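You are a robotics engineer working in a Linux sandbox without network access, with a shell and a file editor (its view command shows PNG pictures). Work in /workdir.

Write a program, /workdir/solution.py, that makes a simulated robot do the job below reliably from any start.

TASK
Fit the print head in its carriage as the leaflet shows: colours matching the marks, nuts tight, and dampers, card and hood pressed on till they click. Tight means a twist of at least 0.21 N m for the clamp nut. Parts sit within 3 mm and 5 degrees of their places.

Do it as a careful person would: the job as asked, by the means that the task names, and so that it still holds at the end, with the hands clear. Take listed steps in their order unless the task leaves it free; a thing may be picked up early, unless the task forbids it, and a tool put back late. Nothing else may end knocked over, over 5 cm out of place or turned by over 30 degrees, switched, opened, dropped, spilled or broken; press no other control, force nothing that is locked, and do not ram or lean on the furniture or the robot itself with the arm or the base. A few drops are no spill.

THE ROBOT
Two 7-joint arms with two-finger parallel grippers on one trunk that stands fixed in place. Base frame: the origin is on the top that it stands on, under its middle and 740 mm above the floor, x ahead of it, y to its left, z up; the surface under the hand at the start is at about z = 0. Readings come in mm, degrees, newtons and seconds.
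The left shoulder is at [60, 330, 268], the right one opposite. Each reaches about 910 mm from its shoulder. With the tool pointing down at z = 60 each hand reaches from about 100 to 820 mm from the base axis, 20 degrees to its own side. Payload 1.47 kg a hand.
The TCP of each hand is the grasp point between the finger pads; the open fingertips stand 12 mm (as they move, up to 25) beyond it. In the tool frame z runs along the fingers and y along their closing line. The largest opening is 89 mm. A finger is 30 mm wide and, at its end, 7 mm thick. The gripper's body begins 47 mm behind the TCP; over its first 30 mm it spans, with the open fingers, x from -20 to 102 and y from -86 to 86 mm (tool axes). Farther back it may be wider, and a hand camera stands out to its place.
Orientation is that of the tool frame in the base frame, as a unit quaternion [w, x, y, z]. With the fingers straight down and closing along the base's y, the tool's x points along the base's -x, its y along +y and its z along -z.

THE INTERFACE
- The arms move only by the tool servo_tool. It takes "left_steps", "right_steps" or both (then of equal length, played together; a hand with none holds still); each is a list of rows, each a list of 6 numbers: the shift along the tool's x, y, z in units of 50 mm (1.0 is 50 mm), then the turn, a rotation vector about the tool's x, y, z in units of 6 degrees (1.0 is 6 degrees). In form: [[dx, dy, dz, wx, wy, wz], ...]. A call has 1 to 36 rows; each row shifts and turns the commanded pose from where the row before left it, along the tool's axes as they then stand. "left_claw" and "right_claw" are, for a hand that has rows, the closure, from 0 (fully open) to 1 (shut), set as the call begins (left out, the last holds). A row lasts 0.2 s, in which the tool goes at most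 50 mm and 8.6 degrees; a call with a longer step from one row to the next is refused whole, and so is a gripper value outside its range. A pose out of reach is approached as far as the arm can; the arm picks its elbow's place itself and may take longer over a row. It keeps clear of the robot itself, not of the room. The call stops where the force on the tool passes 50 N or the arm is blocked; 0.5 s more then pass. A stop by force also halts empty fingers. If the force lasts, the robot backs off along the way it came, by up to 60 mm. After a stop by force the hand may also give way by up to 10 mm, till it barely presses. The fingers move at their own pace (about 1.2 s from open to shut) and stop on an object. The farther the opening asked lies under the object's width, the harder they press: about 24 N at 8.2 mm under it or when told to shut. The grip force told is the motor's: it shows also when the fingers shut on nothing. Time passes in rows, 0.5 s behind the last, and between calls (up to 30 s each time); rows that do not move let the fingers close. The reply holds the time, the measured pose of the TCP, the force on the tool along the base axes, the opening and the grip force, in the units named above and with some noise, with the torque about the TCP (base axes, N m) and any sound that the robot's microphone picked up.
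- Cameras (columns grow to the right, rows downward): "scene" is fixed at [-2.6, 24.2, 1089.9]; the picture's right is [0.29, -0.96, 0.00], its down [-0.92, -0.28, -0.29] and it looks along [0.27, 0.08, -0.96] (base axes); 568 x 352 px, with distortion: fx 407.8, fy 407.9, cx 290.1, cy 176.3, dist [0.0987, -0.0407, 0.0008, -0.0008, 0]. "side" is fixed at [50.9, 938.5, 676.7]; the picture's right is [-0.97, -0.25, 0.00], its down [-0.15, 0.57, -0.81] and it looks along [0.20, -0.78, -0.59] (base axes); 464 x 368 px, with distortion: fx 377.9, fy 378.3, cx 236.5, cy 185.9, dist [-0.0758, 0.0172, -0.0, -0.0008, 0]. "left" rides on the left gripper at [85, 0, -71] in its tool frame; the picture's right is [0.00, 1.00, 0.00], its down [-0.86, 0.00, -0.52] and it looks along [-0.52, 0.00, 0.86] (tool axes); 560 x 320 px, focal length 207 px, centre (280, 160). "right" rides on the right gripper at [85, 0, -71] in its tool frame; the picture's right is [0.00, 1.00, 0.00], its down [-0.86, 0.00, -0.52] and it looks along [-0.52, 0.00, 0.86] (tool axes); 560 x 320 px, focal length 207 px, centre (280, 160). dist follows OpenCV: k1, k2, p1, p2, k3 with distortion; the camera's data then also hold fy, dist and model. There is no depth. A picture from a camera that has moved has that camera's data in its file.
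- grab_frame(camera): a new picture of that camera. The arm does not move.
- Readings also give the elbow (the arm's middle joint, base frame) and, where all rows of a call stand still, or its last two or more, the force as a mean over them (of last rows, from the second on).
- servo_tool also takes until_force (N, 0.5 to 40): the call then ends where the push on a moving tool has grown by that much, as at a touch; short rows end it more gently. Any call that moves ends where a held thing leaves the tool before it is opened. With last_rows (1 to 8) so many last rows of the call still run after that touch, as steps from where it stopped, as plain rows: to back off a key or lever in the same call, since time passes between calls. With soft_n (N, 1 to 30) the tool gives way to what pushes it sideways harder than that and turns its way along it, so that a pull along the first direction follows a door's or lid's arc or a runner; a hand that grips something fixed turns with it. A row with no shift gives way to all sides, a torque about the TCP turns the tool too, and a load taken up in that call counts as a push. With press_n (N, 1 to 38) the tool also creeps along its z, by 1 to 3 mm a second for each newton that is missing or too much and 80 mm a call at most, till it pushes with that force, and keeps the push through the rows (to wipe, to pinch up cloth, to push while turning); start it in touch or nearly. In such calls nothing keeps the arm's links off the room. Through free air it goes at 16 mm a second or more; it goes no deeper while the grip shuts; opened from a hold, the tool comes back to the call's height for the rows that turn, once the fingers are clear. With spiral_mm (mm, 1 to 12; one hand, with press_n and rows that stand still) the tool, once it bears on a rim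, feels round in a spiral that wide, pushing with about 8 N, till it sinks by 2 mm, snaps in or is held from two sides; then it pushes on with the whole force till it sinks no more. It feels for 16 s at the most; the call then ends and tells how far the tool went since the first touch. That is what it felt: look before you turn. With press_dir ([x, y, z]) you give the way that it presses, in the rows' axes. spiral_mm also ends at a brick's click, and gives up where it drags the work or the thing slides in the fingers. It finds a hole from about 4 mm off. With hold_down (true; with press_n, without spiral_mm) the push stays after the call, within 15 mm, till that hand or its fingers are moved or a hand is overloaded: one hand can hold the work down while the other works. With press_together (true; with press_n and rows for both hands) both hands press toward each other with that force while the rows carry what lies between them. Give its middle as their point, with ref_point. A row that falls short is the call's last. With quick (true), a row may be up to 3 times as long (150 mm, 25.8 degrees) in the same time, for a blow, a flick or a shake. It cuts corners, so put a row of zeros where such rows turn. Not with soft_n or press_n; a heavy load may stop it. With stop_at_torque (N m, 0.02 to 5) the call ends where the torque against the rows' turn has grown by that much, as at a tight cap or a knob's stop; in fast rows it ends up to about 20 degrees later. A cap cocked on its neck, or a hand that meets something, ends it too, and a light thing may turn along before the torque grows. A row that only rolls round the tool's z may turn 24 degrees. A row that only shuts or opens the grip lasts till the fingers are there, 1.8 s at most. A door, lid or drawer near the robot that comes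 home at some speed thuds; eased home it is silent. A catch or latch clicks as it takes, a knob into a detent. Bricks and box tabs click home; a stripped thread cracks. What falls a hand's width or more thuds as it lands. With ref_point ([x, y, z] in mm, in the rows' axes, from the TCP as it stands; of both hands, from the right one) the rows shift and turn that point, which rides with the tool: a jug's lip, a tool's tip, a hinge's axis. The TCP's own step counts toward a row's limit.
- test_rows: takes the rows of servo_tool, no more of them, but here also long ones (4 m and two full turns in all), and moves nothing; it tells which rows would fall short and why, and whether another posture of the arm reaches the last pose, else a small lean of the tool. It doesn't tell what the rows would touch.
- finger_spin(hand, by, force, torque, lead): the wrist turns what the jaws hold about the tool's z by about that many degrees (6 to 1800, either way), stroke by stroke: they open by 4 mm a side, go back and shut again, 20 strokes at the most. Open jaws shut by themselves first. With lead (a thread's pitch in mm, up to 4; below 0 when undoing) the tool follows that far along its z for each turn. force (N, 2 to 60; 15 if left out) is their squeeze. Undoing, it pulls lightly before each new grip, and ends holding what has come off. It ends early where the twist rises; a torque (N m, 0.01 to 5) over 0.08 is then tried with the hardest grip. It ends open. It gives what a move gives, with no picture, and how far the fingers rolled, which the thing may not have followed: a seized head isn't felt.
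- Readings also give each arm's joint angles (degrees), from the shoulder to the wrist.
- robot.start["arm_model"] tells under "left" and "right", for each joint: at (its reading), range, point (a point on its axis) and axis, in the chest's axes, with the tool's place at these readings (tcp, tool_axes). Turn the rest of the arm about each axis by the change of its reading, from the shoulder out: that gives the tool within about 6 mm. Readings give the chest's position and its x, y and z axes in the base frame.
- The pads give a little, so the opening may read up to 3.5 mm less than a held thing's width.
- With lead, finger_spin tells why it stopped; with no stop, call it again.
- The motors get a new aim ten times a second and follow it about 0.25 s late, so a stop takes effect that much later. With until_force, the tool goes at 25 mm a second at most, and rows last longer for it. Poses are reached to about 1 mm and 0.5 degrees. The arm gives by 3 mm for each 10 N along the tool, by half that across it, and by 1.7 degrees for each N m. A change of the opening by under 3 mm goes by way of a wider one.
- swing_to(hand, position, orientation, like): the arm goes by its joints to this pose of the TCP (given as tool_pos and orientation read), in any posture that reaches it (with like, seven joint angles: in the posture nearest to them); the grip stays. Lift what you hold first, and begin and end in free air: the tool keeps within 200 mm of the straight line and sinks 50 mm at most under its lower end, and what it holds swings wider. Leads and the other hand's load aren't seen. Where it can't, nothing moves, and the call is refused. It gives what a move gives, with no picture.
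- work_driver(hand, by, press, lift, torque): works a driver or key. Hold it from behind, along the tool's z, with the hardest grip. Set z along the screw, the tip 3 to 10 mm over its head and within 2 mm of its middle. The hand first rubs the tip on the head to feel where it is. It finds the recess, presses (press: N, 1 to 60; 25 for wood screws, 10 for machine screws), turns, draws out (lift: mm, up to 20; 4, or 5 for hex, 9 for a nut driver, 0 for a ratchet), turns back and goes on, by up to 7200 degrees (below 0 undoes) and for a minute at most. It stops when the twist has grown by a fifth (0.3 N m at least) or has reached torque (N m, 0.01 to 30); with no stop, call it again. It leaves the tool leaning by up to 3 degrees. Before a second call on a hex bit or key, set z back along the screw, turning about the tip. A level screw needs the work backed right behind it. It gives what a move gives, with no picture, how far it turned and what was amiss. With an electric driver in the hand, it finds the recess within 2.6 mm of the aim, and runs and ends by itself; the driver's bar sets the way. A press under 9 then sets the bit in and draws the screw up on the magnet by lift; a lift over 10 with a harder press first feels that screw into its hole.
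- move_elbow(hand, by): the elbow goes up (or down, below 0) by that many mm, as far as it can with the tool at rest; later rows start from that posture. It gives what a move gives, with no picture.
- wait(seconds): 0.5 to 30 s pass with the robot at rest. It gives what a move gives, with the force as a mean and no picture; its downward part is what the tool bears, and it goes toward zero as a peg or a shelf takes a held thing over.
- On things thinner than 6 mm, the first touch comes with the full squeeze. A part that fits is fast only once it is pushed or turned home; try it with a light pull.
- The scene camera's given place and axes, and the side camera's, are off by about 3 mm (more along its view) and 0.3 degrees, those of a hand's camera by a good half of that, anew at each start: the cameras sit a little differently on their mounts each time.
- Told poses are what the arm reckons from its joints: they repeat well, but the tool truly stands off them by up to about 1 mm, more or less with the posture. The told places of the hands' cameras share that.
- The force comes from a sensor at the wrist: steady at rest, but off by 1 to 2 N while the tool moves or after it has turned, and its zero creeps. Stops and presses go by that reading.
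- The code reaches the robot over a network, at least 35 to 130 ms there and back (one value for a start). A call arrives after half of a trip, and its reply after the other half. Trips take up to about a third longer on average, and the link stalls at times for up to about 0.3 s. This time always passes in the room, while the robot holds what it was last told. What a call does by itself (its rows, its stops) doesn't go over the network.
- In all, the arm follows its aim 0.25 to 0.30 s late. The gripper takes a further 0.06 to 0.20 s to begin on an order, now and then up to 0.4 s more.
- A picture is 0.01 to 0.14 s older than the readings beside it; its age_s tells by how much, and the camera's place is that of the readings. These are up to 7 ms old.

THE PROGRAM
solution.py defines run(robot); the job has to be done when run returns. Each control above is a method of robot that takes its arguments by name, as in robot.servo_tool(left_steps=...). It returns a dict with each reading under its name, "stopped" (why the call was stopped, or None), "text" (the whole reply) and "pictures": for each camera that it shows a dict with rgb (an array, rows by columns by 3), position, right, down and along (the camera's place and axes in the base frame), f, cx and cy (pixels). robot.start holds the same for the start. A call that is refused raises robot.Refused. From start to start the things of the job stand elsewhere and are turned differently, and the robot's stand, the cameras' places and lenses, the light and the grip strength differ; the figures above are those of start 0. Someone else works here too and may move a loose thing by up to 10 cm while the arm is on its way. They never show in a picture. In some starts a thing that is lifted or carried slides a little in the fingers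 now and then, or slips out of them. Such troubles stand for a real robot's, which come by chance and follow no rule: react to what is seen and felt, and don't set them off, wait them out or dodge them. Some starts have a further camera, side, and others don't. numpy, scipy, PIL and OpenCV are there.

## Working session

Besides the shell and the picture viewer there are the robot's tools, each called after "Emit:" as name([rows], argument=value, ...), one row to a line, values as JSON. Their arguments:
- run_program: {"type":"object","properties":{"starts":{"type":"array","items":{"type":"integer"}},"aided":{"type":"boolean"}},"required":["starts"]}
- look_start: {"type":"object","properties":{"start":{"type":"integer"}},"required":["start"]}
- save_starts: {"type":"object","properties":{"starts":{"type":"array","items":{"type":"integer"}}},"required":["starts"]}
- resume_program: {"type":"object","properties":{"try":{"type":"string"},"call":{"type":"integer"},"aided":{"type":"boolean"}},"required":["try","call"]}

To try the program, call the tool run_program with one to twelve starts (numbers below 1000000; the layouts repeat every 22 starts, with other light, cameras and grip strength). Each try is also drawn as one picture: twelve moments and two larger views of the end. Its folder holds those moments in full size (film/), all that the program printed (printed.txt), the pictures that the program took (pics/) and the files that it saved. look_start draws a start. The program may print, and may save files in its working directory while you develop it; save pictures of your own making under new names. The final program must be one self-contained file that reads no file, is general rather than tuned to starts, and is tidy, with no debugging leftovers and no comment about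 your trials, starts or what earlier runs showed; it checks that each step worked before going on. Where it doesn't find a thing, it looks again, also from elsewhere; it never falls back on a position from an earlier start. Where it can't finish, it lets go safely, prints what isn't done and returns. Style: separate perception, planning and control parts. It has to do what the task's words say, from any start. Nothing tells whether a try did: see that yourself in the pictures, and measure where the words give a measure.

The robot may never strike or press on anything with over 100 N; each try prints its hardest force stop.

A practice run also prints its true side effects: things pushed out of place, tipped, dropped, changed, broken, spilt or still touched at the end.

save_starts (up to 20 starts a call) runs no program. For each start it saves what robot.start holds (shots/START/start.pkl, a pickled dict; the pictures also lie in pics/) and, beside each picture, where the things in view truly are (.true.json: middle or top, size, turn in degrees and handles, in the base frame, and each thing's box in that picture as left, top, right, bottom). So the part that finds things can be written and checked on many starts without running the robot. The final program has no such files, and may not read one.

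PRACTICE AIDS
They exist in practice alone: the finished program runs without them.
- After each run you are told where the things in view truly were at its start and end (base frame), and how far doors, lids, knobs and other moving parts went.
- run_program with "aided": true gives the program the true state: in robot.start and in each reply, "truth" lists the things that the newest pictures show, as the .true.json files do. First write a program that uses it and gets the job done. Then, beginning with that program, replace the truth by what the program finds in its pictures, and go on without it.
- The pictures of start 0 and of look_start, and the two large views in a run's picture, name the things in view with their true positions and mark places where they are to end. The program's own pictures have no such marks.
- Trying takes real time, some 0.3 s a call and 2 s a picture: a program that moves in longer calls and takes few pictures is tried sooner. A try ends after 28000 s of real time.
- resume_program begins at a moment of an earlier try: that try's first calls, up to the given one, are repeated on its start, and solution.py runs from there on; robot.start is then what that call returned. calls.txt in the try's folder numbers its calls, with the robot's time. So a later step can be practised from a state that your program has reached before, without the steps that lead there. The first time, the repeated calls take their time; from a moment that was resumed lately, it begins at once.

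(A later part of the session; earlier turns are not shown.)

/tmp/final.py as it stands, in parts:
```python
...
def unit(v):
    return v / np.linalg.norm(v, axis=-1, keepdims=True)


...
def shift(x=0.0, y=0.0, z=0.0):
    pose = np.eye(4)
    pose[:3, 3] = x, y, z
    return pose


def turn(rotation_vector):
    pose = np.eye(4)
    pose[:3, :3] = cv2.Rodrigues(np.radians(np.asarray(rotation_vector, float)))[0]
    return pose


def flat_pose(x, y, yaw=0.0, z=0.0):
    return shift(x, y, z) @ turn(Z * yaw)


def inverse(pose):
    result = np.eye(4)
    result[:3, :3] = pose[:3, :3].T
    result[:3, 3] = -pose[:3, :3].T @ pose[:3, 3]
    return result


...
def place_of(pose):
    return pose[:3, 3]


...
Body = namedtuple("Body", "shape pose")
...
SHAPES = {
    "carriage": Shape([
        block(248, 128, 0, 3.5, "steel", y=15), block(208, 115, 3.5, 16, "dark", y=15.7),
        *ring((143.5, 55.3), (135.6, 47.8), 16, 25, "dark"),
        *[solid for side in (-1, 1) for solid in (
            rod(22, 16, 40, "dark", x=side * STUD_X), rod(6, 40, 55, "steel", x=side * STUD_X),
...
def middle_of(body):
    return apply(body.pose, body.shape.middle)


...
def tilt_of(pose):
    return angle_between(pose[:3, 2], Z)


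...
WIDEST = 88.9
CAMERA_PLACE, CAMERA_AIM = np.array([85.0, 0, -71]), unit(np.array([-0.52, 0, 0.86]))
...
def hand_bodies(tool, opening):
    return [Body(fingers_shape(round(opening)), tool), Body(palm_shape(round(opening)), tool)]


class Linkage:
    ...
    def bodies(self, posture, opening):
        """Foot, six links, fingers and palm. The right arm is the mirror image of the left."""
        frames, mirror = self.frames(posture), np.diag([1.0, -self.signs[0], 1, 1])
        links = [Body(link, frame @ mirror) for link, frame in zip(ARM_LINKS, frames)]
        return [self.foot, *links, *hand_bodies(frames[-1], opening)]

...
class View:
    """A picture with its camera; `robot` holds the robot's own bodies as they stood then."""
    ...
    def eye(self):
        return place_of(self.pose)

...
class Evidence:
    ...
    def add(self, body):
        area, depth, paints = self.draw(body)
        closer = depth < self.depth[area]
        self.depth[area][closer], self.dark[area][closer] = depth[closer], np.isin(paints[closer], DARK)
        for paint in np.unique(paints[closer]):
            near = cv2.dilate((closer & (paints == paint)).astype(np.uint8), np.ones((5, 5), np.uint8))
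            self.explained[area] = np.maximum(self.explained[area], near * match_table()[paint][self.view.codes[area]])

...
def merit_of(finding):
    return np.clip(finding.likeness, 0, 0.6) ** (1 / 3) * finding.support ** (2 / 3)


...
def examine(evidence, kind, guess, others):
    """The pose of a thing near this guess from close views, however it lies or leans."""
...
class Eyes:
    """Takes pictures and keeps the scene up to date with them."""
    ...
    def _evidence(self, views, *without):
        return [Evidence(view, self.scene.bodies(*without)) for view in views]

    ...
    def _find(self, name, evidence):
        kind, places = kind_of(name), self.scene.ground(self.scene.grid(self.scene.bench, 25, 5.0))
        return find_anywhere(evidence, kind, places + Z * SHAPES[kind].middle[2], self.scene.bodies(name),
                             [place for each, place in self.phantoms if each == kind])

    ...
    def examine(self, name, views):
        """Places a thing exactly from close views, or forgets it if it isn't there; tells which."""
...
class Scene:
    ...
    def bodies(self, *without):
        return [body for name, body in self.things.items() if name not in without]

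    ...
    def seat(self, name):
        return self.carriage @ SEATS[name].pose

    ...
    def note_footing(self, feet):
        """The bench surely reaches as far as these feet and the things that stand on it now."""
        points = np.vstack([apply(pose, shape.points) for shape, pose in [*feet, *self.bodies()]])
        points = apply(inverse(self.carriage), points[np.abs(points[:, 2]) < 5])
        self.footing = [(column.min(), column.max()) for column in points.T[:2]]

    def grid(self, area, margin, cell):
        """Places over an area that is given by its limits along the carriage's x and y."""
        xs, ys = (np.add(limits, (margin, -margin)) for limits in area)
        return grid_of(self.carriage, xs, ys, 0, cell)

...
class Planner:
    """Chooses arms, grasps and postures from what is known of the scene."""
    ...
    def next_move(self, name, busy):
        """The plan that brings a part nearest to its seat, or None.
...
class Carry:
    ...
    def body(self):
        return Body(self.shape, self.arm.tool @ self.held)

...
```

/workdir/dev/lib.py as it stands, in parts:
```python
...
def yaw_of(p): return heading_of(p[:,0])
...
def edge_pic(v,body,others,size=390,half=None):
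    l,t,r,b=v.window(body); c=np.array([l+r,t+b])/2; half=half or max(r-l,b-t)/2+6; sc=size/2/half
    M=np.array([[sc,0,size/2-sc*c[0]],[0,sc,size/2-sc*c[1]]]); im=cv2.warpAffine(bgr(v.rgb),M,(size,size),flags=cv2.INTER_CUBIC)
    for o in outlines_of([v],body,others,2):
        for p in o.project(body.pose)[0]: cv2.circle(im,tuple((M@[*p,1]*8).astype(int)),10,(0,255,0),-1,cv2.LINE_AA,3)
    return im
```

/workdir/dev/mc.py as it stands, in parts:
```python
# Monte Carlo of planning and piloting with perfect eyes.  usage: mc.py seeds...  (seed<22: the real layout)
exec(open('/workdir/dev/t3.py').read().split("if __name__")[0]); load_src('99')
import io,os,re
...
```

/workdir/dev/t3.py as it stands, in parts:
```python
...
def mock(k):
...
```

Emit:
run_program(starts=[1696,1987,4411,11001,44019,440000], aided=true)

```text
start 1696: the program crashed; ended at 322 s after 185 calls; force stops 0; side effects: none; picture: runs/018_start1696/film.png
truly, at the start (base frame, mm): print head middle [132.0, -135.0, 17.0], turned 57.0 degrees; clamp frame middle [181.0, 143.0, 7.0], turned -112.0 degrees; clamp nut middle [763.0, -354.0, 10.0], turned 156.0 degrees; clamp nut middle [323.0, -286.0, 10.0], turned -114.0 degrees; black damper middle [515.0, -286.0, 20.0], turned 136.0 degrees; cyan damper middle [471.0, -111.0, 20.0], turned 38.0 degrees; magenta damper middle [540.0, -310.0, 7.0], turned 46.0 degrees; yellow damper middle [563.0, -295.0, 20.0], turned 46.0 degrees; white damper middle [576.0, -387.0, 15.0], turned 117.0 degrees; driver card middle [549.0, -171.0, 23.0], turned 38.0 degrees; damper hood middle [350.0, 93.0, 19.0], turned -143.0 degrees; peg board middle [530.0, -429.0, 8.0], turned -63.0 degrees; print head leaflet middle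 [658.0, -22.0, 133.0], turned -44.0 degrees
truly, at the end (base frame, mm): print head middle [368.0, -170.0, 33.0], turned -45.0 degrees; clamp frame middle [366.0, -122.0, 39.0], turned -43.0 degrees; clamp nut middle [763.0, -354.0, 10.0], turned 156.0 degrees; clamp nut middle [323.0, -286.0, 10.0], turned -114.0 degrees; black damper middle [515.0, -286.0, 20.0], turned 136.0 degrees; cyan damper middle [471.0, -111.0, 20.0], turned 38.0 degrees; magenta damper middle [540.0, -310.0, 7.0], turned 46.0 degrees; yellow damper middle [563.0, -295.0, 20.0], turned 46.0 degrees; white damper middle [576.0, -387.0, 15.0], turned 117.0 degrees; driver card middle [549.0, -171.0, 23.0], turned 38.0 degrees; damper hood middle [350.0, 93.0, 19.0], turned -143.0 degrees; print head leaflet middle [658.0, -22.0, 133.0], turned -44.0 degrees; peg board middle [530.0, -429.0, 8.0], turned -63.0 degrees
Trying again: a swing was stopped: stopped (left hand): the held thing left the tool; the commanded pose is now the measured one.
Trying again: there is no way to take the frame.
Trying again: there is no way to take the frame.
Trying again: there is no way to take the frame.
Trying again: there is no way to take the frame.
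Trying again: there is no way to take the frame.
Trying again: there is no way to take the frame.
Trying again: there is no way to take the frame.
Trying again: there is no way to take the frame.
Trying again: there is no way to take the frame.
Traceback (most recent call last):
  File "solution.py", line 2206, in run
    job.assemble()
    ~~~~~~~~~~~~^^
  File "solution.py", line 2177, in assemble
    raise Mishap(f"the {name} could not be fitted")
<run_path>.Mishap: the frame could not be fitted

start 1987: the program ran to its end; ended at 692 s after 228 calls; force stops 0; side effects: none; picture: runs/018_start1987/film.png
truly, at the start (base frame, mm): print head middle [220.0, 384.0, 17.0], turned 53.0 degrees; clamp frame middle [255.0, 622.0, 7.0], turned 112.0 degrees; clamp nut middle [213.0, 247.0, 10.0], turned 111.0 degrees; clamp nut middle [233.0, 193.0, 10.0], turned 25.0 degrees; black damper middle [230.0, 60.0, 20.0], turned 167.0 degrees; cyan damper middle [454.0, 378.0, 20.0], turned 116.0 degrees; magenta damper middle [511.0, -211.0, 20.0], turned 97.0 degrees; yellow damper middle [453.0, 95.0, 7.0], turned 161.0 degrees; white damper middle [485.0, 75.0, 20.0], turned -103.0 degrees; driver card middle [181.0, 100.0, 23.0], turned -128.0 degrees; damper hood middle [468.0, 481.0, 19.0], turned -60.0 degrees; peg board middle [365.0, -55.0, 8.0], turned -90.0 degrees; print head leaflet middle [638.0, 96.0, 133.0], turned -86.0 degrees
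truly, at the end (base frame, mm): print head middle [340.0, 220.0, 33.0], turned -90.0 degrees; clamp frame middle [341.0, 220.0, 47.0], turned 90.0 degrees; clamp nut middle [340.0, 135.0, 58.0], turned 81.0 degrees; clamp nut middle [340.0, 305.0, 58.0], turned -29.0 degrees; black damper middle [230.0, 60.0, 20.0], turned 167.0 degrees; cyan damper middle [454.0, 378.0, 20.0], turned 116.0 degrees; magenta damper middle [511.0, -211.0, 20.0], turned 97.0 degrees; yellow damper middle [453.0, 95.0, 7.0], turned 161.0 degrees; white damper middle [485.0, 75.0, 20.0], turned -103.0 degrees; driver card middle [181.0, 100.0, 23.0], turned -128.0 degrees; damper hood middle [468.0, 481.0, 19.0], turned -60.0 degrees; peg board middle [365.0, -55.0, 8.0], turned -90.0 degrees; print head leaflet middle [638.0, 96.0, 133.0], turned -86.0 degrees
nut 1 +0.23:held-1 -0.21:held+0 -0.25:held+1 -0.30:held+0 -0.35:TURNED+12
nut 2 +0.23:held+0 -0.21:held+0 -0.25:held+1 -0.30:TURNED+14

start 4411: the program ran to its end; ended at 621 s after 210 calls; force stops 0; side effects: none; picture: runs/018_start4411/film.png
truly, at the start (base frame, mm): print head middle [365.0, 289.0, 17.0], turned -12.0 degrees; clamp frame middle [173.0, 217.0, 7.0], turned 93.0 degrees; clamp nut middle [405.0, 17.0, 10.0], turned 127.0 degrees; clamp nut middle [379.0, -33.0, 10.0], turned -135.0 degrees; black damper middle [217.0, -117.0, 20.0], turned 40.0 degrees; cyan damper middle [169.0, 25.0, 20.0], turned -126.0 degrees; magenta damper middle [351.0, -82.0, 20.0], turned 154.0 degrees; yellow damper middle [95.0, 123.0, 20.0], turned -23.0 degrees; white damper middle [108.0, -2.0, 20.0], turned -142.0 degrees; driver card middle [-53.0, -118.0, 23.0], turned 116.0 degrees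; damper hood middle [556.0, 198.0, 19.0], turned 61.0 degrees; print head leaflet middle [502.0, -133.0, 133.0], turned -139.0 degrees; peg board middle [149.0, -85.0, 8.0], turned -135.0 degrees
truly, at the end (base frame, mm): print head middle [325.0, 127.0, 33.0], turned -135.0 degrees; clamp frame middle [325.0, 128.0, 47.0], turned 45.0 degrees; clamp nut middle [385.0, 187.0, 58.0], turned -77.0 degrees; clamp nut middle [265.0, 67.0, 58.0], turned -149.0 degrees; black damper middle [217.0, -117.0, 20.0], turned 40.0 degrees; cyan damper middle [169.0, 25.0, 20.0], turned -126.0 degrees; magenta damper middle [351.0, -82.0, 20.0], turned 154.0 degrees; yellow damper middle [95.0, 123.0, 20.0], turned -23.0 degrees; white damper middle [108.0, -2.0, 20.0], turned -142.0 degrees; driver card middle [-53.0, -118.0, 23.0], turned 116.0 degrees; damper hood middle [556.0, 198.0, 19.0], turned 61.0 degrees; peg board middle [149.0, -85.0, 8.0], turned -135.0 degrees; print head leaflet middle [502.0, -133.0, 133.0], turned -139.0 degrees
nut 1 +0.23:TURNED-1
nut 2 +0.23:held+0 -0.21:held+0 -0.25:held+1 -0.30:held+0 -0.35:held+0

start 11001: the program ran to its end; ended at 659 s after 219 calls; force stops 0; side effects: none; picture: runs/018_start11001/film.png
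truly, at the start (base frame, mm): print head middle [134.0, -159.0, 17.0], turned -104.0 degrees; clamp frame middle [173.0, 62.0, 7.0], turned -143.0 degrees; clamp nut middle [684.0, -495.0, 10.0], turned 96.0 degrees; clamp nut middle [271.0, -216.0, 10.0], turned 125.0 degrees; black damper middle [461.0, -93.0, 20.0], turned 167.0 degrees; cyan damper middle [419.0, -409.0, 20.0], turned -72.0 degrees; magenta damper middle [533.0, -419.0, 7.0], turned 32.0 degrees; yellow damper middle [568.0, -183.0, 20.0], turned -150.0 degrees; white damper middle [606.0, -290.0, 20.0], turned 41.0 degrees; driver card middle [570.0, -505.0, 23.0], turned -32.0 degrees; damper hood middle [250.0, -19.0, 19.0], turned -155.0 degrees; print head leaflet middle [633.0, -16.0, 133.0], turned -42.0 degrees; peg board middle [571.0, -363.0, 8.0], turned -48.0 degrees
truly, at the end (base frame, mm): print head middle [368.0, -170.0, 33.0], turned -45.0 degrees; clamp frame middle [368.0, -170.0, 47.0], turned 135.0 degrees; clamp nut middle [428.0, -230.0, 58.0], turned -12.0 degrees; clamp nut middle [308.0, -109.0, 58.0], turned 125.0 degrees; black damper middle [461.0, -93.0, 20.0], turned 167.0 degrees; cyan damper middle [419.0, -409.0, 20.0], turned -72.0 degrees; magenta damper middle [533.0, -419.0, 7.0], turned 32.0 degrees; yellow damper middle [568.0, -183.0, 20.0], turned -150.0 degrees; white damper middle [606.0, -290.0, 20.0], turned 41.0 degrees; driver card middle [570.0, -505.0, 23.0], turned -32.0 degrees; damper hood middle [250.0, -19.0, 19.0], turned -155.0 degrees; peg board middle [571.0, -363.0, 8.0], turned -48.0 degrees; print head leaflet middle [633.0, -16.0, 133.0], turned -42.0 degrees
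nut 1 +0.23:held+0 -0.21:held+0 -0.25:held+0 -0.30:held+1 -0.35:held+0
nut 2 +0.23:held+0 -0.21:held+0 -0.25:held+0 -0.30:TURNED+12

start 44019: the program ran to its end; ended at 681 s after 249 calls; force stops 0; side effects: none; picture: runs/018_start44019/film.png
truly, at the start (base frame, mm): print head middle [294.0, 433.0, 17.0], turned -73.0 degrees; clamp frame middle [578.0, 390.0, 7.0], turned 18.0 degrees; clamp nut middle [106.0, 220.0, 10.0], turned -20.0 degrees; clamp nut middle [227.0, 306.0, 10.0], turned 5.0 degrees; black damper middle [270.0, -59.0, 20.0], turned 12.0 degrees; cyan damper middle [303.0, 19.0, 20.0], turned -53.0 degrees; magenta damper middle [147.0, -95.0, 20.0], turned -70.0 degrees; yellow damper middle [409.0, 97.0, 20.0], turned -61.0 degrees; white damper middle [181.0, 161.0, 20.0], turned -41.0 degrees; driver card middle [193.0, -125.0, 23.0], turned 39.0 degrees; damper hood middle [679.0, 170.0, 19.0], turned -8.0 degrees; print head leaflet middle [469.0, -74.0, 133.0], turned -135.0 degrees; peg board middle [148.0, -14.0, 8.0], turned -135.0 degrees
truly, at the end (base frame, mm): print head middle [325.0, 197.0, 33.0], turned -135.0 degrees; clamp frame middle [325.0, 197.0, 47.0], turned 45.0 degrees; clamp nut middle [265.0, 138.0, 58.0], turned -33.0 degrees; clamp nut middle [385.0, 258.0, 58.0], turned -39.0 degrees; black damper middle [270.0, -59.0, 20.0], turned 12.0 degrees; cyan damper middle [303.0, 19.0, 20.0], turned -53.0 degrees; magenta damper middle [147.0, -95.0, 20.0], turned -70.0 degrees; yellow damper middle [409.0, 97.0, 20.0], turned -61.0 degrees; white damper middle [181.0, 161.0, 20.0], turned -41.0 degrees; driver card middle [193.0, -125.0, 23.0], turned 39.0 degrees;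 damper hood middle [679.0, 170.0, 19.0], turned -8.0 degrees; peg board middle [148.0, -14.0, 8.0], turned -135.0 degrees; print head leaflet middle [469.0, -74.0, 133.0], turned -135.0 degrees
nut 1 +0.23:held-1 -0.21:held+0 -0.25:held+1 -0.30:held+1 -0.35:held+0
nut 2 +0.23:held+0 -0.21:held+0 -0.25:held+1 -0.30:held+0 -0.35:held+0

start 440000: the program ran to its end; ended at 632 s after 223 calls; force stops 0; side effects: none; picture: runs/018_start440000/film.png
truly, at the start (base frame, mm): print head middle [212.0, 418.0, 17.0], turned 77.0 degrees; clamp frame middle [463.0, 281.0, 7.0], turned -81.0 degrees; clamp nut middle [197.0, 96.0, 10.0], turned -7.0 degrees; clamp nut middle [454.0, -87.0, 10.0], turned 122.0 degrees; black damper middle [252.0, 146.0, 20.0], turned -139.0 degrees; cyan damper middle [498.0, -191.0, 20.0], turned -12.0 degrees; magenta damper middle [444.0, 65.0, 20.0], turned -96.0 degrees; yellow damper middle [147.0, 260.0, 20.0], turned -108.0 degrees; white damper middle [434.0, -251.0, 20.0], turned 48.0 degrees; driver card middle [470.0, -19.0, 23.0], turned 8.0 degrees; damper hood middle [389.0, 517.0, 19.0], turned 92.0 degrees; peg board middle [365.0, -55.0, 8.0], turned -90.0 degrees; print head leaflet middle [642.0, 110.0, 133.0], turned -93.0 degrees
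truly, at the end (base frame, mm): print head middle [340.0, 220.0, 33.0], turned -90.0 degrees; clamp frame middle [341.0, 220.0, 47.0], turned -90.0 degrees; clamp nut middle [340.0, 305.0, 58.0], turned 45.0 degrees; clamp nut middle [340.0, 135.0, 58.0], turned 136.0 degrees; black damper middle [252.0, 146.0, 20.0], turned -139.0 degrees; cyan damper middle [498.0, -191.0, 20.0], turned -12.0 degrees; magenta damper middle [444.0, 65.0, 20.0], turned -96.0 degrees; yellow damper middle [147.0, 260.0, 20.0], turned -108.0 degrees; white damper middle [434.0, -251.0, 20.0], turned 48.0 degrees; driver card middle [470.0, -19.0, 23.0], turned 8.0 degrees; damper hood middle [389.0, 517.0, 19.0], turned 92.0 degrees; peg board middle [365.0, -55.0, 8.0], turned -90.0 degrees; print head leaflet middle [642.0, 110.0, 133.0], turned -93.0 degrees
nut 1 +0.23:held+0 -0.21:held+0 -0.25:held+0 -0.30:held+0 -0.35:held+1
nut 2 +0.23:held-1 -0.21:held+1 -0.25:held+0 -0.30:held+0 -0.35:held+0
```

```bash
cd /workdir; cp dev/final_017.py solution.py; ls runs/018_start1696/pics | tail -30; cat dev/pics.py; cat dev/t3.py | head -40; cat dev/lib.py
```

```text
168_right.json
168_right.png
172_right.json
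172_right.png
175_right.json
175_right.png
179_right.json
179_right.png
182_right.json
182_right.png
186_right.json
186_right.png
189_right.json
189_right.png
193_right.json
193_right.png
196_right.json
196_right.png
200_right.json
200_right.png
203_right.json
203_right.png
207_right.json
207_right.png
210_right.json
210_right.png
213_right.json
213_right.png
217_right.json
217_right.png
exec(open('/workdir/dev/lib.py').read()); import cv2
st,calls=pickle.load(open(glob.glob('/workdir/runs/'+sys.argv[1]+'/rec.pkl')[0],'rb'))
crop=sys.argv[2]=='c'; ims=[]
for n in map(int,sys.argv[3:]):
    p=list(calls[n-1][2]['pictures'].values())[0]; im=bgr(p['rgb'])
    if crop: im=cv2.resize(im[90:290,170:390],None,fx=2.4,fy=2.4,interpolation=cv2.INTER_CUBIC)
    cv2.putText(im,str(n),(4,14),0,.5,(0,0,255),1); ims.append(im)
grid(ims,3 if crop else 2)
exec(open('/workdir/dev/lib.py').read()); load_src('39')
class A: pass
def mock(k):
    s=start(k); T=truth_of(k); sc=Scene(); K=linkages(s); arms=[]
    for h in K: a=A(); a.name=h; a.linkage=K[h]; a.posture=np.array(s[h+'_joint angles']); a.opening=88; arms.append(a)
    ly=T['leaflet']['yaw']
    C=flat_pose(368,-170,-45) if ly>-60 else (flat_pose(290,170,-90) if k in(12,18) else flat_pose(340,220,-90)) if ly>-110 else flat_pose(326,128 if k==11 else 198,-135)
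    sc.things['carriage']=Body(SHAPES['carriage'],C); sc.bench=((-630,630),(-380,420))
    for n,t in T.items():
        if n=='leaflet': sc.things[n]=Body(LEAFLET_STAND,flat_pose(*t['centre'][:2],t['yaw'])@shift(y=-91)@turn(X*62)); continue
        sh=SHAPES[kind_of(n)]; lie=(0,0,0); yaw=t['yaw']
        if t['tilt']>45: lie=(0,90,0) if t['foot_top_z'][1]<27 else (90,0,0)
        elif n in INKS and t['size'][0]>t['size'][1]: yaw+=90
        sc.things[n]=Body(sh,flat_pose(*t['centre'][:2],yaw)@resting(sh,lie))
    return sc,arms
if __name__=='__main__':
  for k in map(int,sys.argv[1:]):
    sc,arms=mock(k); P=Planner(sc,arms); busy=min(arms,key=lambda a:norm(a.linkage.shoulder-place_of(sc.carriage))); out=str(k); t0=time.time()
    def go(a,q,load=None):
        global out
        S=P.space(a,load and n); r=S.route(a.posture,q,a.opening,load)
        if r is None: print("   X",k,n,a.name,a.posture.round(),S.gaps(a.posture,a.opening,load).round(),q.round(),S.gaps(q,a.opening,load).round(),P.other(a).posture[:2].round(),np.min([S.gaps(a.posture+(q-a.posture)*f,a.opening,load) for f in np.linspace(0,1,30)],0).round())
        a.posture=q
        out+='X' if r is None else '' if len(r)==1 else str(len(r))
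    def way(a,n): go(P.other(a),P.parkings(P.other(a),[middle_of(sc.things[e]) for e in (n,'carriage')])[0])
    for n in SEATS:
        for i in range(3):
            t=time.time(); p=P.next_move(n,busy); t=time.time()-t; d=p and p.name==n and sc.misfit(n,p.target)[0]<1
            if p is None: out+=f' {n}:FAIL'; break
            busy=a=p.arm; out+=f" {n[:2]}{'' if d else '>'}{a.name[0].upper()}{p.cost:.0f}"+(f'/{lean_of(p.pick.tool):.0f}/{lean_of(p.put.tool):.0f}' if not d else '')+('f' if abs(p.pick.posture[4])>80 else '')+(f'({t:.0f}s)' if t>3 else '')+':'
            way(a,n); a.opening=88; ls=P.looks(a,middle_of(sc.things[n]),200,2); out+='l'*(2-len(ls))
            for q in ls: go(a,q)
            go(P.other(a),p.parking); a.opening=p.pick.opening; go(a,p.pick.posture); a.opening=p.grasp.width; out+='.'; go(a,p.put.posture,Body(sc.things[n].shape,inverse(p.grasp.pose)))
            sc.things[p.name]=Body(sc.things[p.name].shape,p.target); d and sc.fitted.add(n)
            if d: break
    import re; print(re.sub(r' \w\w[LR][1-7]:[2.]*(?= |$)','',out),round(time.time()-t0),flush=True)
import pickle,sys,glob,time,json
import numpy as np
np.set_printoptions(precision=2,suppress=True,linewidth=170)
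def load_src(upto='99'):
    for f in sorted(glob.glob('/workdir/src/*.py')):
        if f.split('/')[-1][:2]<=upto: exec(compile(open(f).read(),f,'exec'),globals())
def yaw_of(p): return heading_of(p[:,0])
def toolpose(rd,h):
    T=np.eye(4);q=rd[h+'_orientation'];T[:3,:3]=Rotation.from_quat([*q[1:],q[0]]).as_matrix();T[:3,3]=rd[h+'_tool_pos'];return T
def grid(ims,cols,name='/workdir/v/m.png'):
    ims=list(ims); H=max(i.shape[0] for i in ims); W=max(i.shape[1] for i in ims)
    ims=[np.pad(i,((0,H-i.shape[0]),(0,W-i.shape[1]),(0,0))) for i in ims]
    while len(ims)%cols: ims.append(ims[0]*0)
    cv2.imwrite(name,np.vstack([np.hstack(ims[i:i+cols]) for i in range(0,len(ims),cols)]))
def bgr(a): return np.ascontiguousarray(np.clip(a,0,255).astype(np.uint8)[:,:,::-1])
def rectify(v,P,ax,ay,xs,ys,sc,step=20,gain=1):
    """image on the plane through P's origin spanned by local axes ax, ay"""
    gx,gy=np.meshgrid(np.arange(xs[0],xs[1],1/sc),np.arange(ys[0],ys[1],1/sc))
    pts=apply(P,gx[...,None]*np.array(ax)+gy[...,None]*np.array(ay)); px=v.project(pts)
    im=bgr(255*(v.sample(px)/255)**(1/gain)*v.shows(px)[...,None]); ov=im.copy()
    for x in range(-(-xs[0]//step)*step,xs[1],step):
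        cv2.line(ov,(int((x-xs[0])*sc),0),(int((x-xs[0])*sc),9999),(255,0,0),1)
    for y in range(-(-ys[0]//step)*step,ys[1],step):
        cv2.line(ov,(0,int((y-ys[0])*sc)),(9999,int((y-ys[0])*sc)),(255,0,0),1)
    im=cv2.addWeighted(im,.75,ov,.25,0)
    for x in range(-(-xs[0]//step)*step,xs[1],step): cv2.putText(im,str(x),(int((x-xs[0])*sc)-10,10),0,.33,(0,0,255),1)
    for y in range(-(-ys[0]//step)*step,ys[1],step): cv2.putText(im,str(y),(0,int((y-ys[0])*sc)+4),0,.33,(0,0,255),1)
    return im
def start(k): return pickle.load(open(f'/workdir/shots/{k}/start.pkl','rb'))
def overlay(v,bodies,sc=1.5,col=(0,0,255)):
    W,H=int(v.size[0]*sc),int(v.size[1]*sc); gx,gy=np.meshgrid(np.arange(W),np.arange(H))
    own=v.expect(bodies,np.c_[(gx.ravel()+.5)/sc-.5,(gy.ravel()+.5)/sc-.5]).owner.reshape(H,W)
    im=cv2.resize(bgr(v.rgb*.85),(W,H),interpolation=cv2.INTER_CUBIC)
    e=(own!=np.roll(own,1,0))|(own!=np.roll(own,1,1)); im[e]=col; return im
def linkages(s): return {h:Linkage(s['arm_model'][h],s['chest position']) for h in('left','right')}
TN={'print head':'head','clamp frame':'frame','clamp nut':'nut 1','clamp nut2':'nut 2','driver card':'card','damper hood':'hood','print head leaflet':'leaflet','peg board':'peg board'}
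def truth_of(k):
    sys.path.insert(0,'/workdir/dev'); from lay import layout
    return {TN.get(n,n.split()[0]):t for n,t in layout(k%22).items()}
def terr(T,n,b):
    c=[t for m,t in T.items() if kind_of(m)==kind_of(n)]
    if not c: return 0,0,0
    t=min(c,key=lambda t:norm(t['centre']-middle_of(b)))
    dy=0 if kind_of(n)=='nut' or t['tilt']>45 else wrap(yaw_of(b.pose)-t['yaw']+(90 if n in INKS and t['size'][0]>t['size'][1] else 0),360 if n=='head' else 180)
    return norm(t['centre']-middle_of(b)),dy,tilt_of(b.pose)-t['tilt']
_K=None
def load_cases(pat): return [c for f in sorted(glob.glob(f'/workdir/runs/{pat}/cases.pkl')) for c in pickle.load(open(f,'rb'))]
def case_views(c):
    global _K; _K=_K or linkages(start(0))
    return [View(r['picture'],r['camera'],c['mounts'][r['camera']],[*POLE,*(b for h,(q,o,T) in r['arms'].items() for b in _K[h].bodies(q,o)[:-2]+hand_bodies(T,o))]) for r in c['views']]
def case_scene(c):
    s=Scene(); s.things={n:Body(LEAFLET_STAND if n=='leaflet' else SHAPES[kind_of(n)],p) for n,p in c['things'].items()}; s.fitted=set(c['fitted']); s.bench=c['bench']; return s
def case_eyes(c):
    e=Eyes.__new__(Eyes); e.scene=case_scene(c); e.mounts=c['mounts']; e.phantoms=[]; return e
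def edge_pic(v,body,others,size=390,half=None):
    l,t,r,b=v.window(body); c=np.array([l+r,t+b])/2; half=half or max(r-l,b-t)/2+6; sc=size/2/half
    M=np.array([[sc,0,size/2-sc*c[0]],[0,sc,size/2-sc*c[1]]]); im=cv2.warpAffine(bgr(v.rgb),M,(size,size),flags=cv2.INTER_CUBIC)
    for o in outlines_of([v],body,others,2):
        for p in o.project(body.pose)[0]: cv2.circle(im,tuple((M@[*p,1]*8).astype(int)),10,(0,255,0),-1,cv2.LINE_AA,3)
    return im
```

View /workdir/runs/018_start1696/film.png

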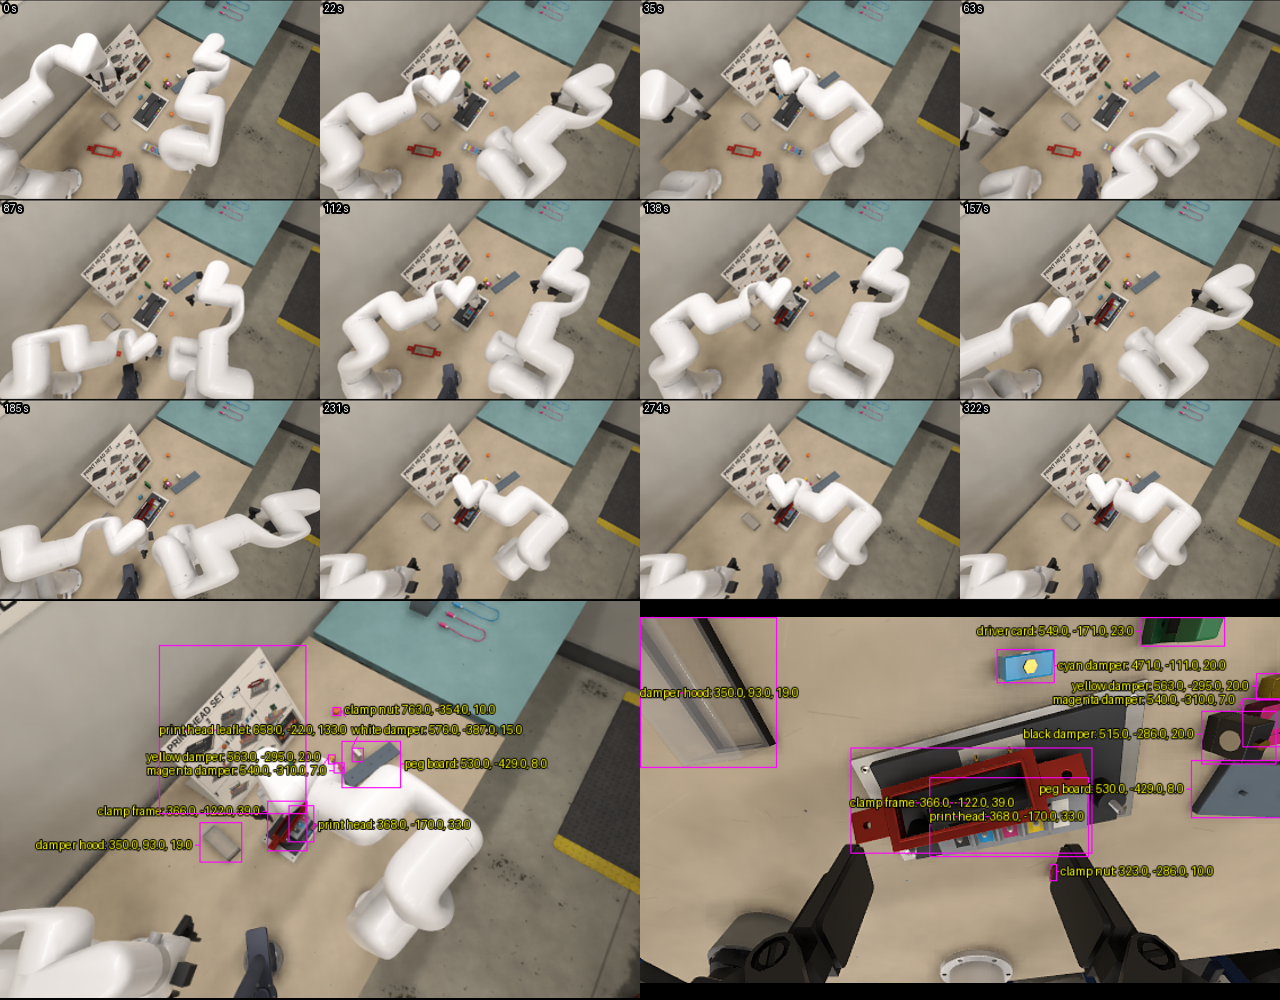

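```bash
cd /workdir; export OMP_NUM_THREADS=1 OPENBLAS_NUM_THREADS=1; cat runs/018_start1696/pics/217_right.json | tr -d ' \n' | cut -c1-600; echo; cat > dev/t20.py <<'E'
exec(open('/workdir/dev/t3.py').read().split("if __name__")[0])
sc,arms=mock(2); sc.things['head']=Body(SHAPES['head'],sc.seat('head')); sc.fitted.add('head')
def pic(n):
    p=json.load(open(f'/workdir/runs/018_start1696/pics/{n}_right.json')); p['rgb']=cv2.imread(f'/workdir/runs/018_start1696/pics/{n}_right.png')[:,:,::-1]
    v=View(p); cam=np.eye(4); cam[:3,:3]=np.c_[Y,unit(np.array([-.86,0,-.52])),CAMERA_AIM]; cam[:3,3]=CAMERA_PLACE
    return View(p,'right',robot=hand_bodies(v.told@inverse(cam),WIDEST))
V=[pic(213),pic(217)]
e=Eyes.__new__(Eyes); e.scene=sc; e.phantoms=[]
sh=SHAPES['frame']; ims=[]
for g in (flat_pose(366,-122,-43,39)@turn(X*-45)@shift(*-sh.middle), flat_pose(366,-122,-43,16)):
    sc.things['frame']=Body(sh,g); print(e.examine('frame',V)); b=sc.things['frame']; print(middle_of(b),yaw_of(b.pose),tilt_of(b.pose))
    ims+=[edge_pic(v,b,sc.bodies('frame')) for v in V]
    P=Planner(sc,arms); t=time.time(); p=P.next_move('frame',arms[1]); print(p and (p.cost,p.arm.name,place_of(p.grasp.pose)),time.time()-t)
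grid(ims,2)
E
python3 dev/t20.py
```

```text
{"position":[454.6,-72.8,205.3],"right":[0.4968,-0.8679,-0.0016],"down":[-0.7406,-0.4248,0.5207],"along":[-0.4525,-0.2575,-0.8537],"f":207.4,"cx":280.0,"cy":160.0,"age_s":0.031}

True
[ 365.47 -122.84   40.37] -43.12508007938459 36.199372020093776
(np.float64(16.796044910369186), 'right', array([-86.5 ,   0.  ,  25.97])) 0.8533041477203369
True
[ 364.11 -121.91   40.06] 136.98161410830127 35.67494789689106
(np.float64(16.478117919641655), 'right', array([86.5 ,  0.  , 25.97])) 0.7086124420166016
```

```bash
cd /workdir; export OMP_NUM_THREADS=1 OPENBLAS_NUM_THREADS=1; ls runs/018_start1696/pics | grep png | tr '\n' ' '; cat > dev/t21.py <<'E'
exec(open('/workdir/dev/t3.py').read().split("if __name__")[0])
fs=sorted(glob.glob('/workdir/runs/018_start1696/pics/*.png'))
fs=[f for f in fs if 100<=int(f.split('/')[-1][:3])<=175]
ims=[]
for f in fs[:16]:
    im=cv2.resize(cv2.imread(f),(392,224)); cv2.putText(im,f.split('/')[-1],(4,14),0,.5,(0,0,255),1); ims.append(im)
grid(ims,4)
E
python3 dev/t21.py
```

```text
000_left.png 000_right.png 000_scene.png 000_side.png 001_scene.png 003_right.png 005_left.png 006_side.png 011_left.png 015_left.png 018_left.png 022_left.png 025_scene.png 028_right.png 032_right.png 035_right.png 039_right.png 043_scene.png 048_right.png 052_right.png 060_left.png 066_left.png 071_left.png 075_left.png 082_left.png 088_left.png 092_left.png 096_left.png 102_left.png 112_left.png 115_left.png 116_scene.png 119_left.png 123_left.png 124_scene.png 128_right.png 132_right.png 133_scene.png 140_left.png 143_left.png 144_scene.png 149_right.png 153_right.png 154_scene.png 158_right.png 161_right.png 165_right.png 168_right.png 172_right.png 175_right.png 179_right.png 182_right.png 186_right.png 189_right.png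 193_right.png 196_right.png 200_right.png 203_right.png 207_right.png 210_right.png 213_right.png 217_right.png 
```

View /workdir/v/m.png

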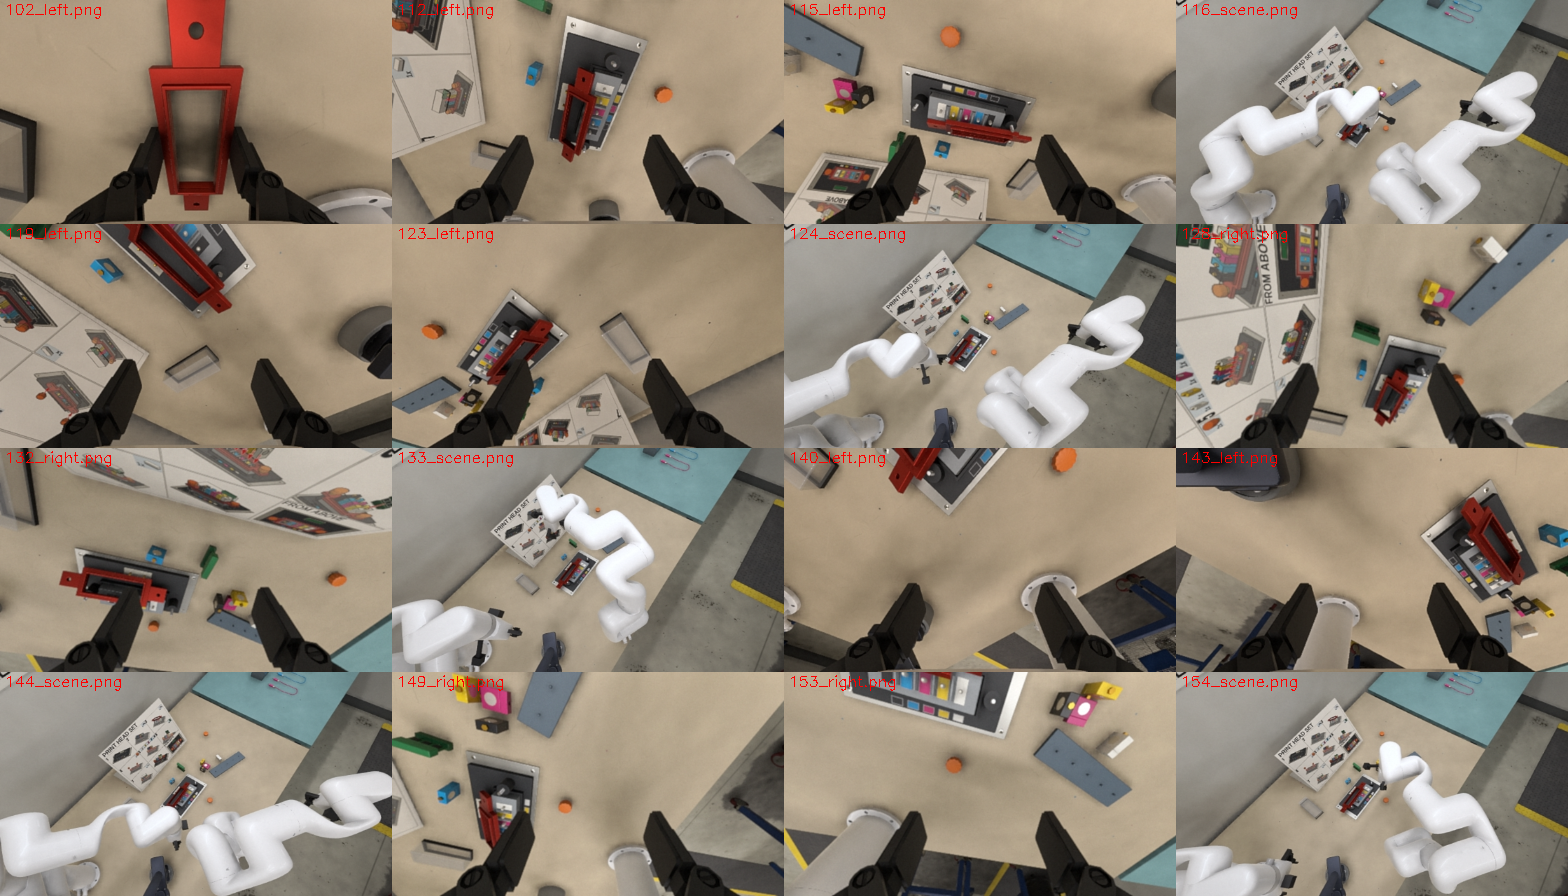

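```bash
cd /workdir; export OMP_NUM_THREADS=1 OPENBLAS_NUM_THREADS=1; cat > dev/t20.py <<'E'
exec(open('/workdir/dev/t3.py').read().split("if __name")[0])
sc,arms=mock(2); sc.things['head']=Body(SHAPES['head'],sc.seat('head')); sc.fitted.add('head'); sc.note_footing([a.linkage.foot for a in arms])
def pic(n):
    f=glob.glob(f'/workdir/runs/018_start1696/pics/{n}_*.json')[0]
    p=json.load(open(f)); p['rgb']=cv2.imread(f[:-4]+'png')[:,:,::-1]
    v=View(p); cam=np.eye(4); cam[:3,:3]=np.c_[Y,unit(np.array([-.86,0,-.52])),CAMERA_AIM]; cam[:3,3]=CAMERA_PLACE
    return v if 'scene' in f else View(p,'right',robot=hand_bodies(v.told@inverse(cam),WIDEST))
e=Eyes.__new__(Eyes); e.scene=sc; e.phantoms=[]
def show(f): print(middle_of(f.body),'yaw %.0f tilt %.0f L%.2f S%.2f M%.2f'%(yaw_of(f.body.pose),tilt_of(f.body.pose),f.likeness,f.support,merit_of(f)))
_ex=examine
def examine(*a):
    t=time.time(); f=_ex(*a); print('   ex %.1fs'%(time.time()-t),end=' '); show(f); return f
for ns in ((112,115),(119,123,124),(128,132,133),(140,143),(149,153,154)):
    sc.things.pop('frame',0); t=time.time(); f=e._find('frame',e._evidence([pic(n) for n in ns])); print(ns,'%.1fs'%(time.time()-t),end=' '); show(f)
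    sc.things['frame']=f.body
    for ms in ((158,161),(165,168)):
        if not e.examine('frame',[pic(n) for n in ms]): break
    else:
        P=Planner(sc,arms); t=time.time(); p=P.next_move('frame',arms[1]); print('   plan',p and (p.cost,p.arm.name,place_of(p.grasp.pose)),time.time()-t)
E
python3 dev/t20.py; python3 -c "import mujoco" ; python3 -c "import pybullet"; which gcc cc g++; python3 -c "import numba"; sed -n 1,60p dev/fake.py | cut -c1-240
```

```text
(112, 115) 3.2s [ 361.16 -120.74   22.4 ] yaw 137 tilt 0 L0.68 S0.16 M0.25
   ex 1.2s [ 364.5  -126.24   35.45] yaw -43 tilt 153 L0.77 S0.35 M0.42
   ex 1.2s [ 364.17 -125.97   35.29] yaw 137 tilt 154 L0.77 S0.40 M0.46
   ex 1.2s [ 363.66 -125.28   36.6 ] yaw 137 tilt 143 L0.82 S0.44 M0.49
   plan None 8.476849555969238
(119, 123, 124) 1.7s [ 363.9  -123.85   31.4 ] yaw -43 tilt 0 L0.53 S0.18 M0.26
   ex 1.2s [ 364.93 -126.24   35.9 ] yaw -43 tilt 154 L0.77 S0.42 M0.47
   ex 1.1s [ 363.72 -125.33   36.61] yaw -43 tilt 143 L0.82 S0.43 M0.48
   plan None 7.114462375640869
(128, 132, 133) 1.5s [ 367.88 -119.81   46.4 ] yaw -40 tilt 0 L0.45 S0.16 M0.23
   ex 1.3s [ 365.18 -122.5    41.49] yaw 138 tilt 25 L0.80 S0.31 M0.39
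   ex 1.2s [ 365.41 -122.82   40.69] yaw 137 tilt 36 L0.89 S0.51 M0.54
   plan (np.float64(16.761728872810533), 'right', array([86.5 ,  0.  , 25.97])) 1.125028371810913
(140, 143) 1.2s [ 372.18 -130.82   22.4 ] yaw 135 tilt 0 L0.69 S0.13 M0.21
   ex 1.3s [ 365.84 -124.98   38.55] yaw 137 tilt 25 L0.81 S0.32 M0.39
   ex 1.3s [ 364.78 -126.14   35.82] yaw 137 tilt 154 L0.77 S0.41 M0.47
   ex 1.2s [ 363.65 -125.26   36.6 ] yaw 137 tilt 143 L0.82 S0.44 M0.49
   plan None 8.133291244506836
(149, 153, 154) 1.2s [ 367.02 -123.54   22.4 ] yaw 132 tilt 0 L0.54 S0.22 M0.30
   ex 1.2s [ 363.92 -125.44   35.75] yaw 137 tilt 153 L0.77 S0.35 M0.42
   ex 1.3s [ 364.76 -126.26   35.66] yaw -43 tilt 154 L0.77 S0.42 M0.47
   ex 1.2s [ 363.69 -125.3    36.61] yaw -43 tilt 143 L0.82 S0.44 M0.49
   plan None 7.057615280151367
# smoke test: kinematic fake robot that renders crude pictures from the program's own models
exec(open('/workdir/dev/t3.py').read().split("if __name__")[0]); load_src('99'); exec(open('/workdir/dev/trace.py').read())
class Fake:
    class Refused(Exception): pass
    def __init__(s,k):
        s.start=start(k); s.rd={a:b for a,b in s.start.items() if a!='pictures'}; s.sc,_=mock(k); s.K=linkages(s.start); s.T={h:toolpose(s.rd,h) for h in s.K}; s.held={}
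        b=s.sc.things['leaflet']; s.sc.things['leaflet']=Body(SHAPES['leaflet'],b.pose)
    def rep(s,**k): return {**s.rd,'stopped':None,'text':'click','heard':'snap',**k}
    def put(s,h,T,like=None):
        s.T[h]=T; s.rd[h+'_tool_pos']=place_of(T).tolist(); s.rd[h+'_orientation']=np.roll(Rotation.from_matrix(T[:3,:3]).as_quat(),1).tolist()
        if like is None: ps,_=s.K[h].postures(T); like=ps[np.argmin(effort(ps,s.rd[h+'_joint angles']))]
        s.rd[h+'_joint angles']=list(like)
        if h in s.held: n,p=s.held[h]; s.sc.things[n]=Body(s.sc.things[n].shape,T@p)
    def wait(s,**k): return s.rep()
    def test_rows(s,**k): return {'text':'every row'}
    def swing_to(s,hand,position,orientation,like): s.put(hand,s.K[hand].tool(np.array(like)),like); return s.rep()
    def finger_spin(s,**k): return s.rep(**{'fingers rolled':100,'stopped':'tight','text':'rose to the torque'})
    def servo_tool(s,**k):
        h='left' if 'left_steps' in k else 'right'; T=s.T[h]; c=k.get(h+'_claw')
        if c==1:
            n=min(s.sc.loose(),key=lambda n:norm(middle_of(s.sc.things[n])-apply(T,Z*20))); s.held[h]=(n,inverse(T)@s.sc.things[n].pose); s.rd[h+'_opening']=np.ptp(apply(s.held[h][1],s.sc.things[n].shape.points)[:,1])
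        elif c is not None: s.held.pop(h,0); s.rd[h+'_opening']=(1-c)*88.9
        for r in k[h+'_steps']: T=T@nudge(np.array(r)*[50,50,50,6,6,6])
        s.put(h,T)
        if h in s.held:
            n=s.held[h][0]; a,z,_=s.sc.misfit(n,s.sc.things[n].pose); z=z if a<5 else lowest_of(s.sc.things[n])
            if z<-1: s.put(h,shift(z=-z)@T); return s.rep(stopped='touch')
        return s.rep()
    def grab_frame(s,camera):
        p=dict(s.start['pictures'][camera]); p.pop('dist',0)
        if camera in s.K:
            C=s.T[camera]@shift(85,0,-71)@turn((-24.4,-24.4,87.56)); p.update(position=C[:3,3],right=C[:3,0],down=C[:3,1],along=C[:3,2])
        v=View(p); px=np.stack(np.meshgrid(np.arange(v.size[0]),np.arange(v.size[1])),-1)
        im=v.expect(s.sc.bodies(),px.reshape(-1,2)).colour.reshape(*px.shape[:2],3)
        return {'pictures':{camera:{**p,'rgb':cv2.GaussianBlur(im*.8,None,.6).astype(np.uint8)}}}
if __name__=='__main__':
    for k in map(int,sys.argv[1:]):
        f=Fake(k); _run(_Rec(f)); print([np.round(f.sc.misfit(n,f.sc.things[n].pose),1).tolist() for n in SEATS],time.process_time()); open('/tmp/fake.txt','w').write('\n'.join(_LOG))Traceback (most recent call last):
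  File "<string>", line 1, in <module>
    import pybullet
ModuleNotFoundError: No module named 'pybullet'
which: no gcc in (/usr/local/sbin:/usr/local/bin:/usr/sbin:/usr/bin:/sbin:/bin)
which: no cc in (/usr/local/sbin:/usr/local/bin:/usr/sbin:/usr/bin:/sbin:/bin)
which: no g++ in (/usr/local/sbin:/usr/local/bin:/usr/sbin:/usr/bin:/sbin:/bin)
Traceback (most recent call last):
  File "<string>", line 1, in <module>
    import numba
ModuleNotFoundError: No module named 'numba'
```

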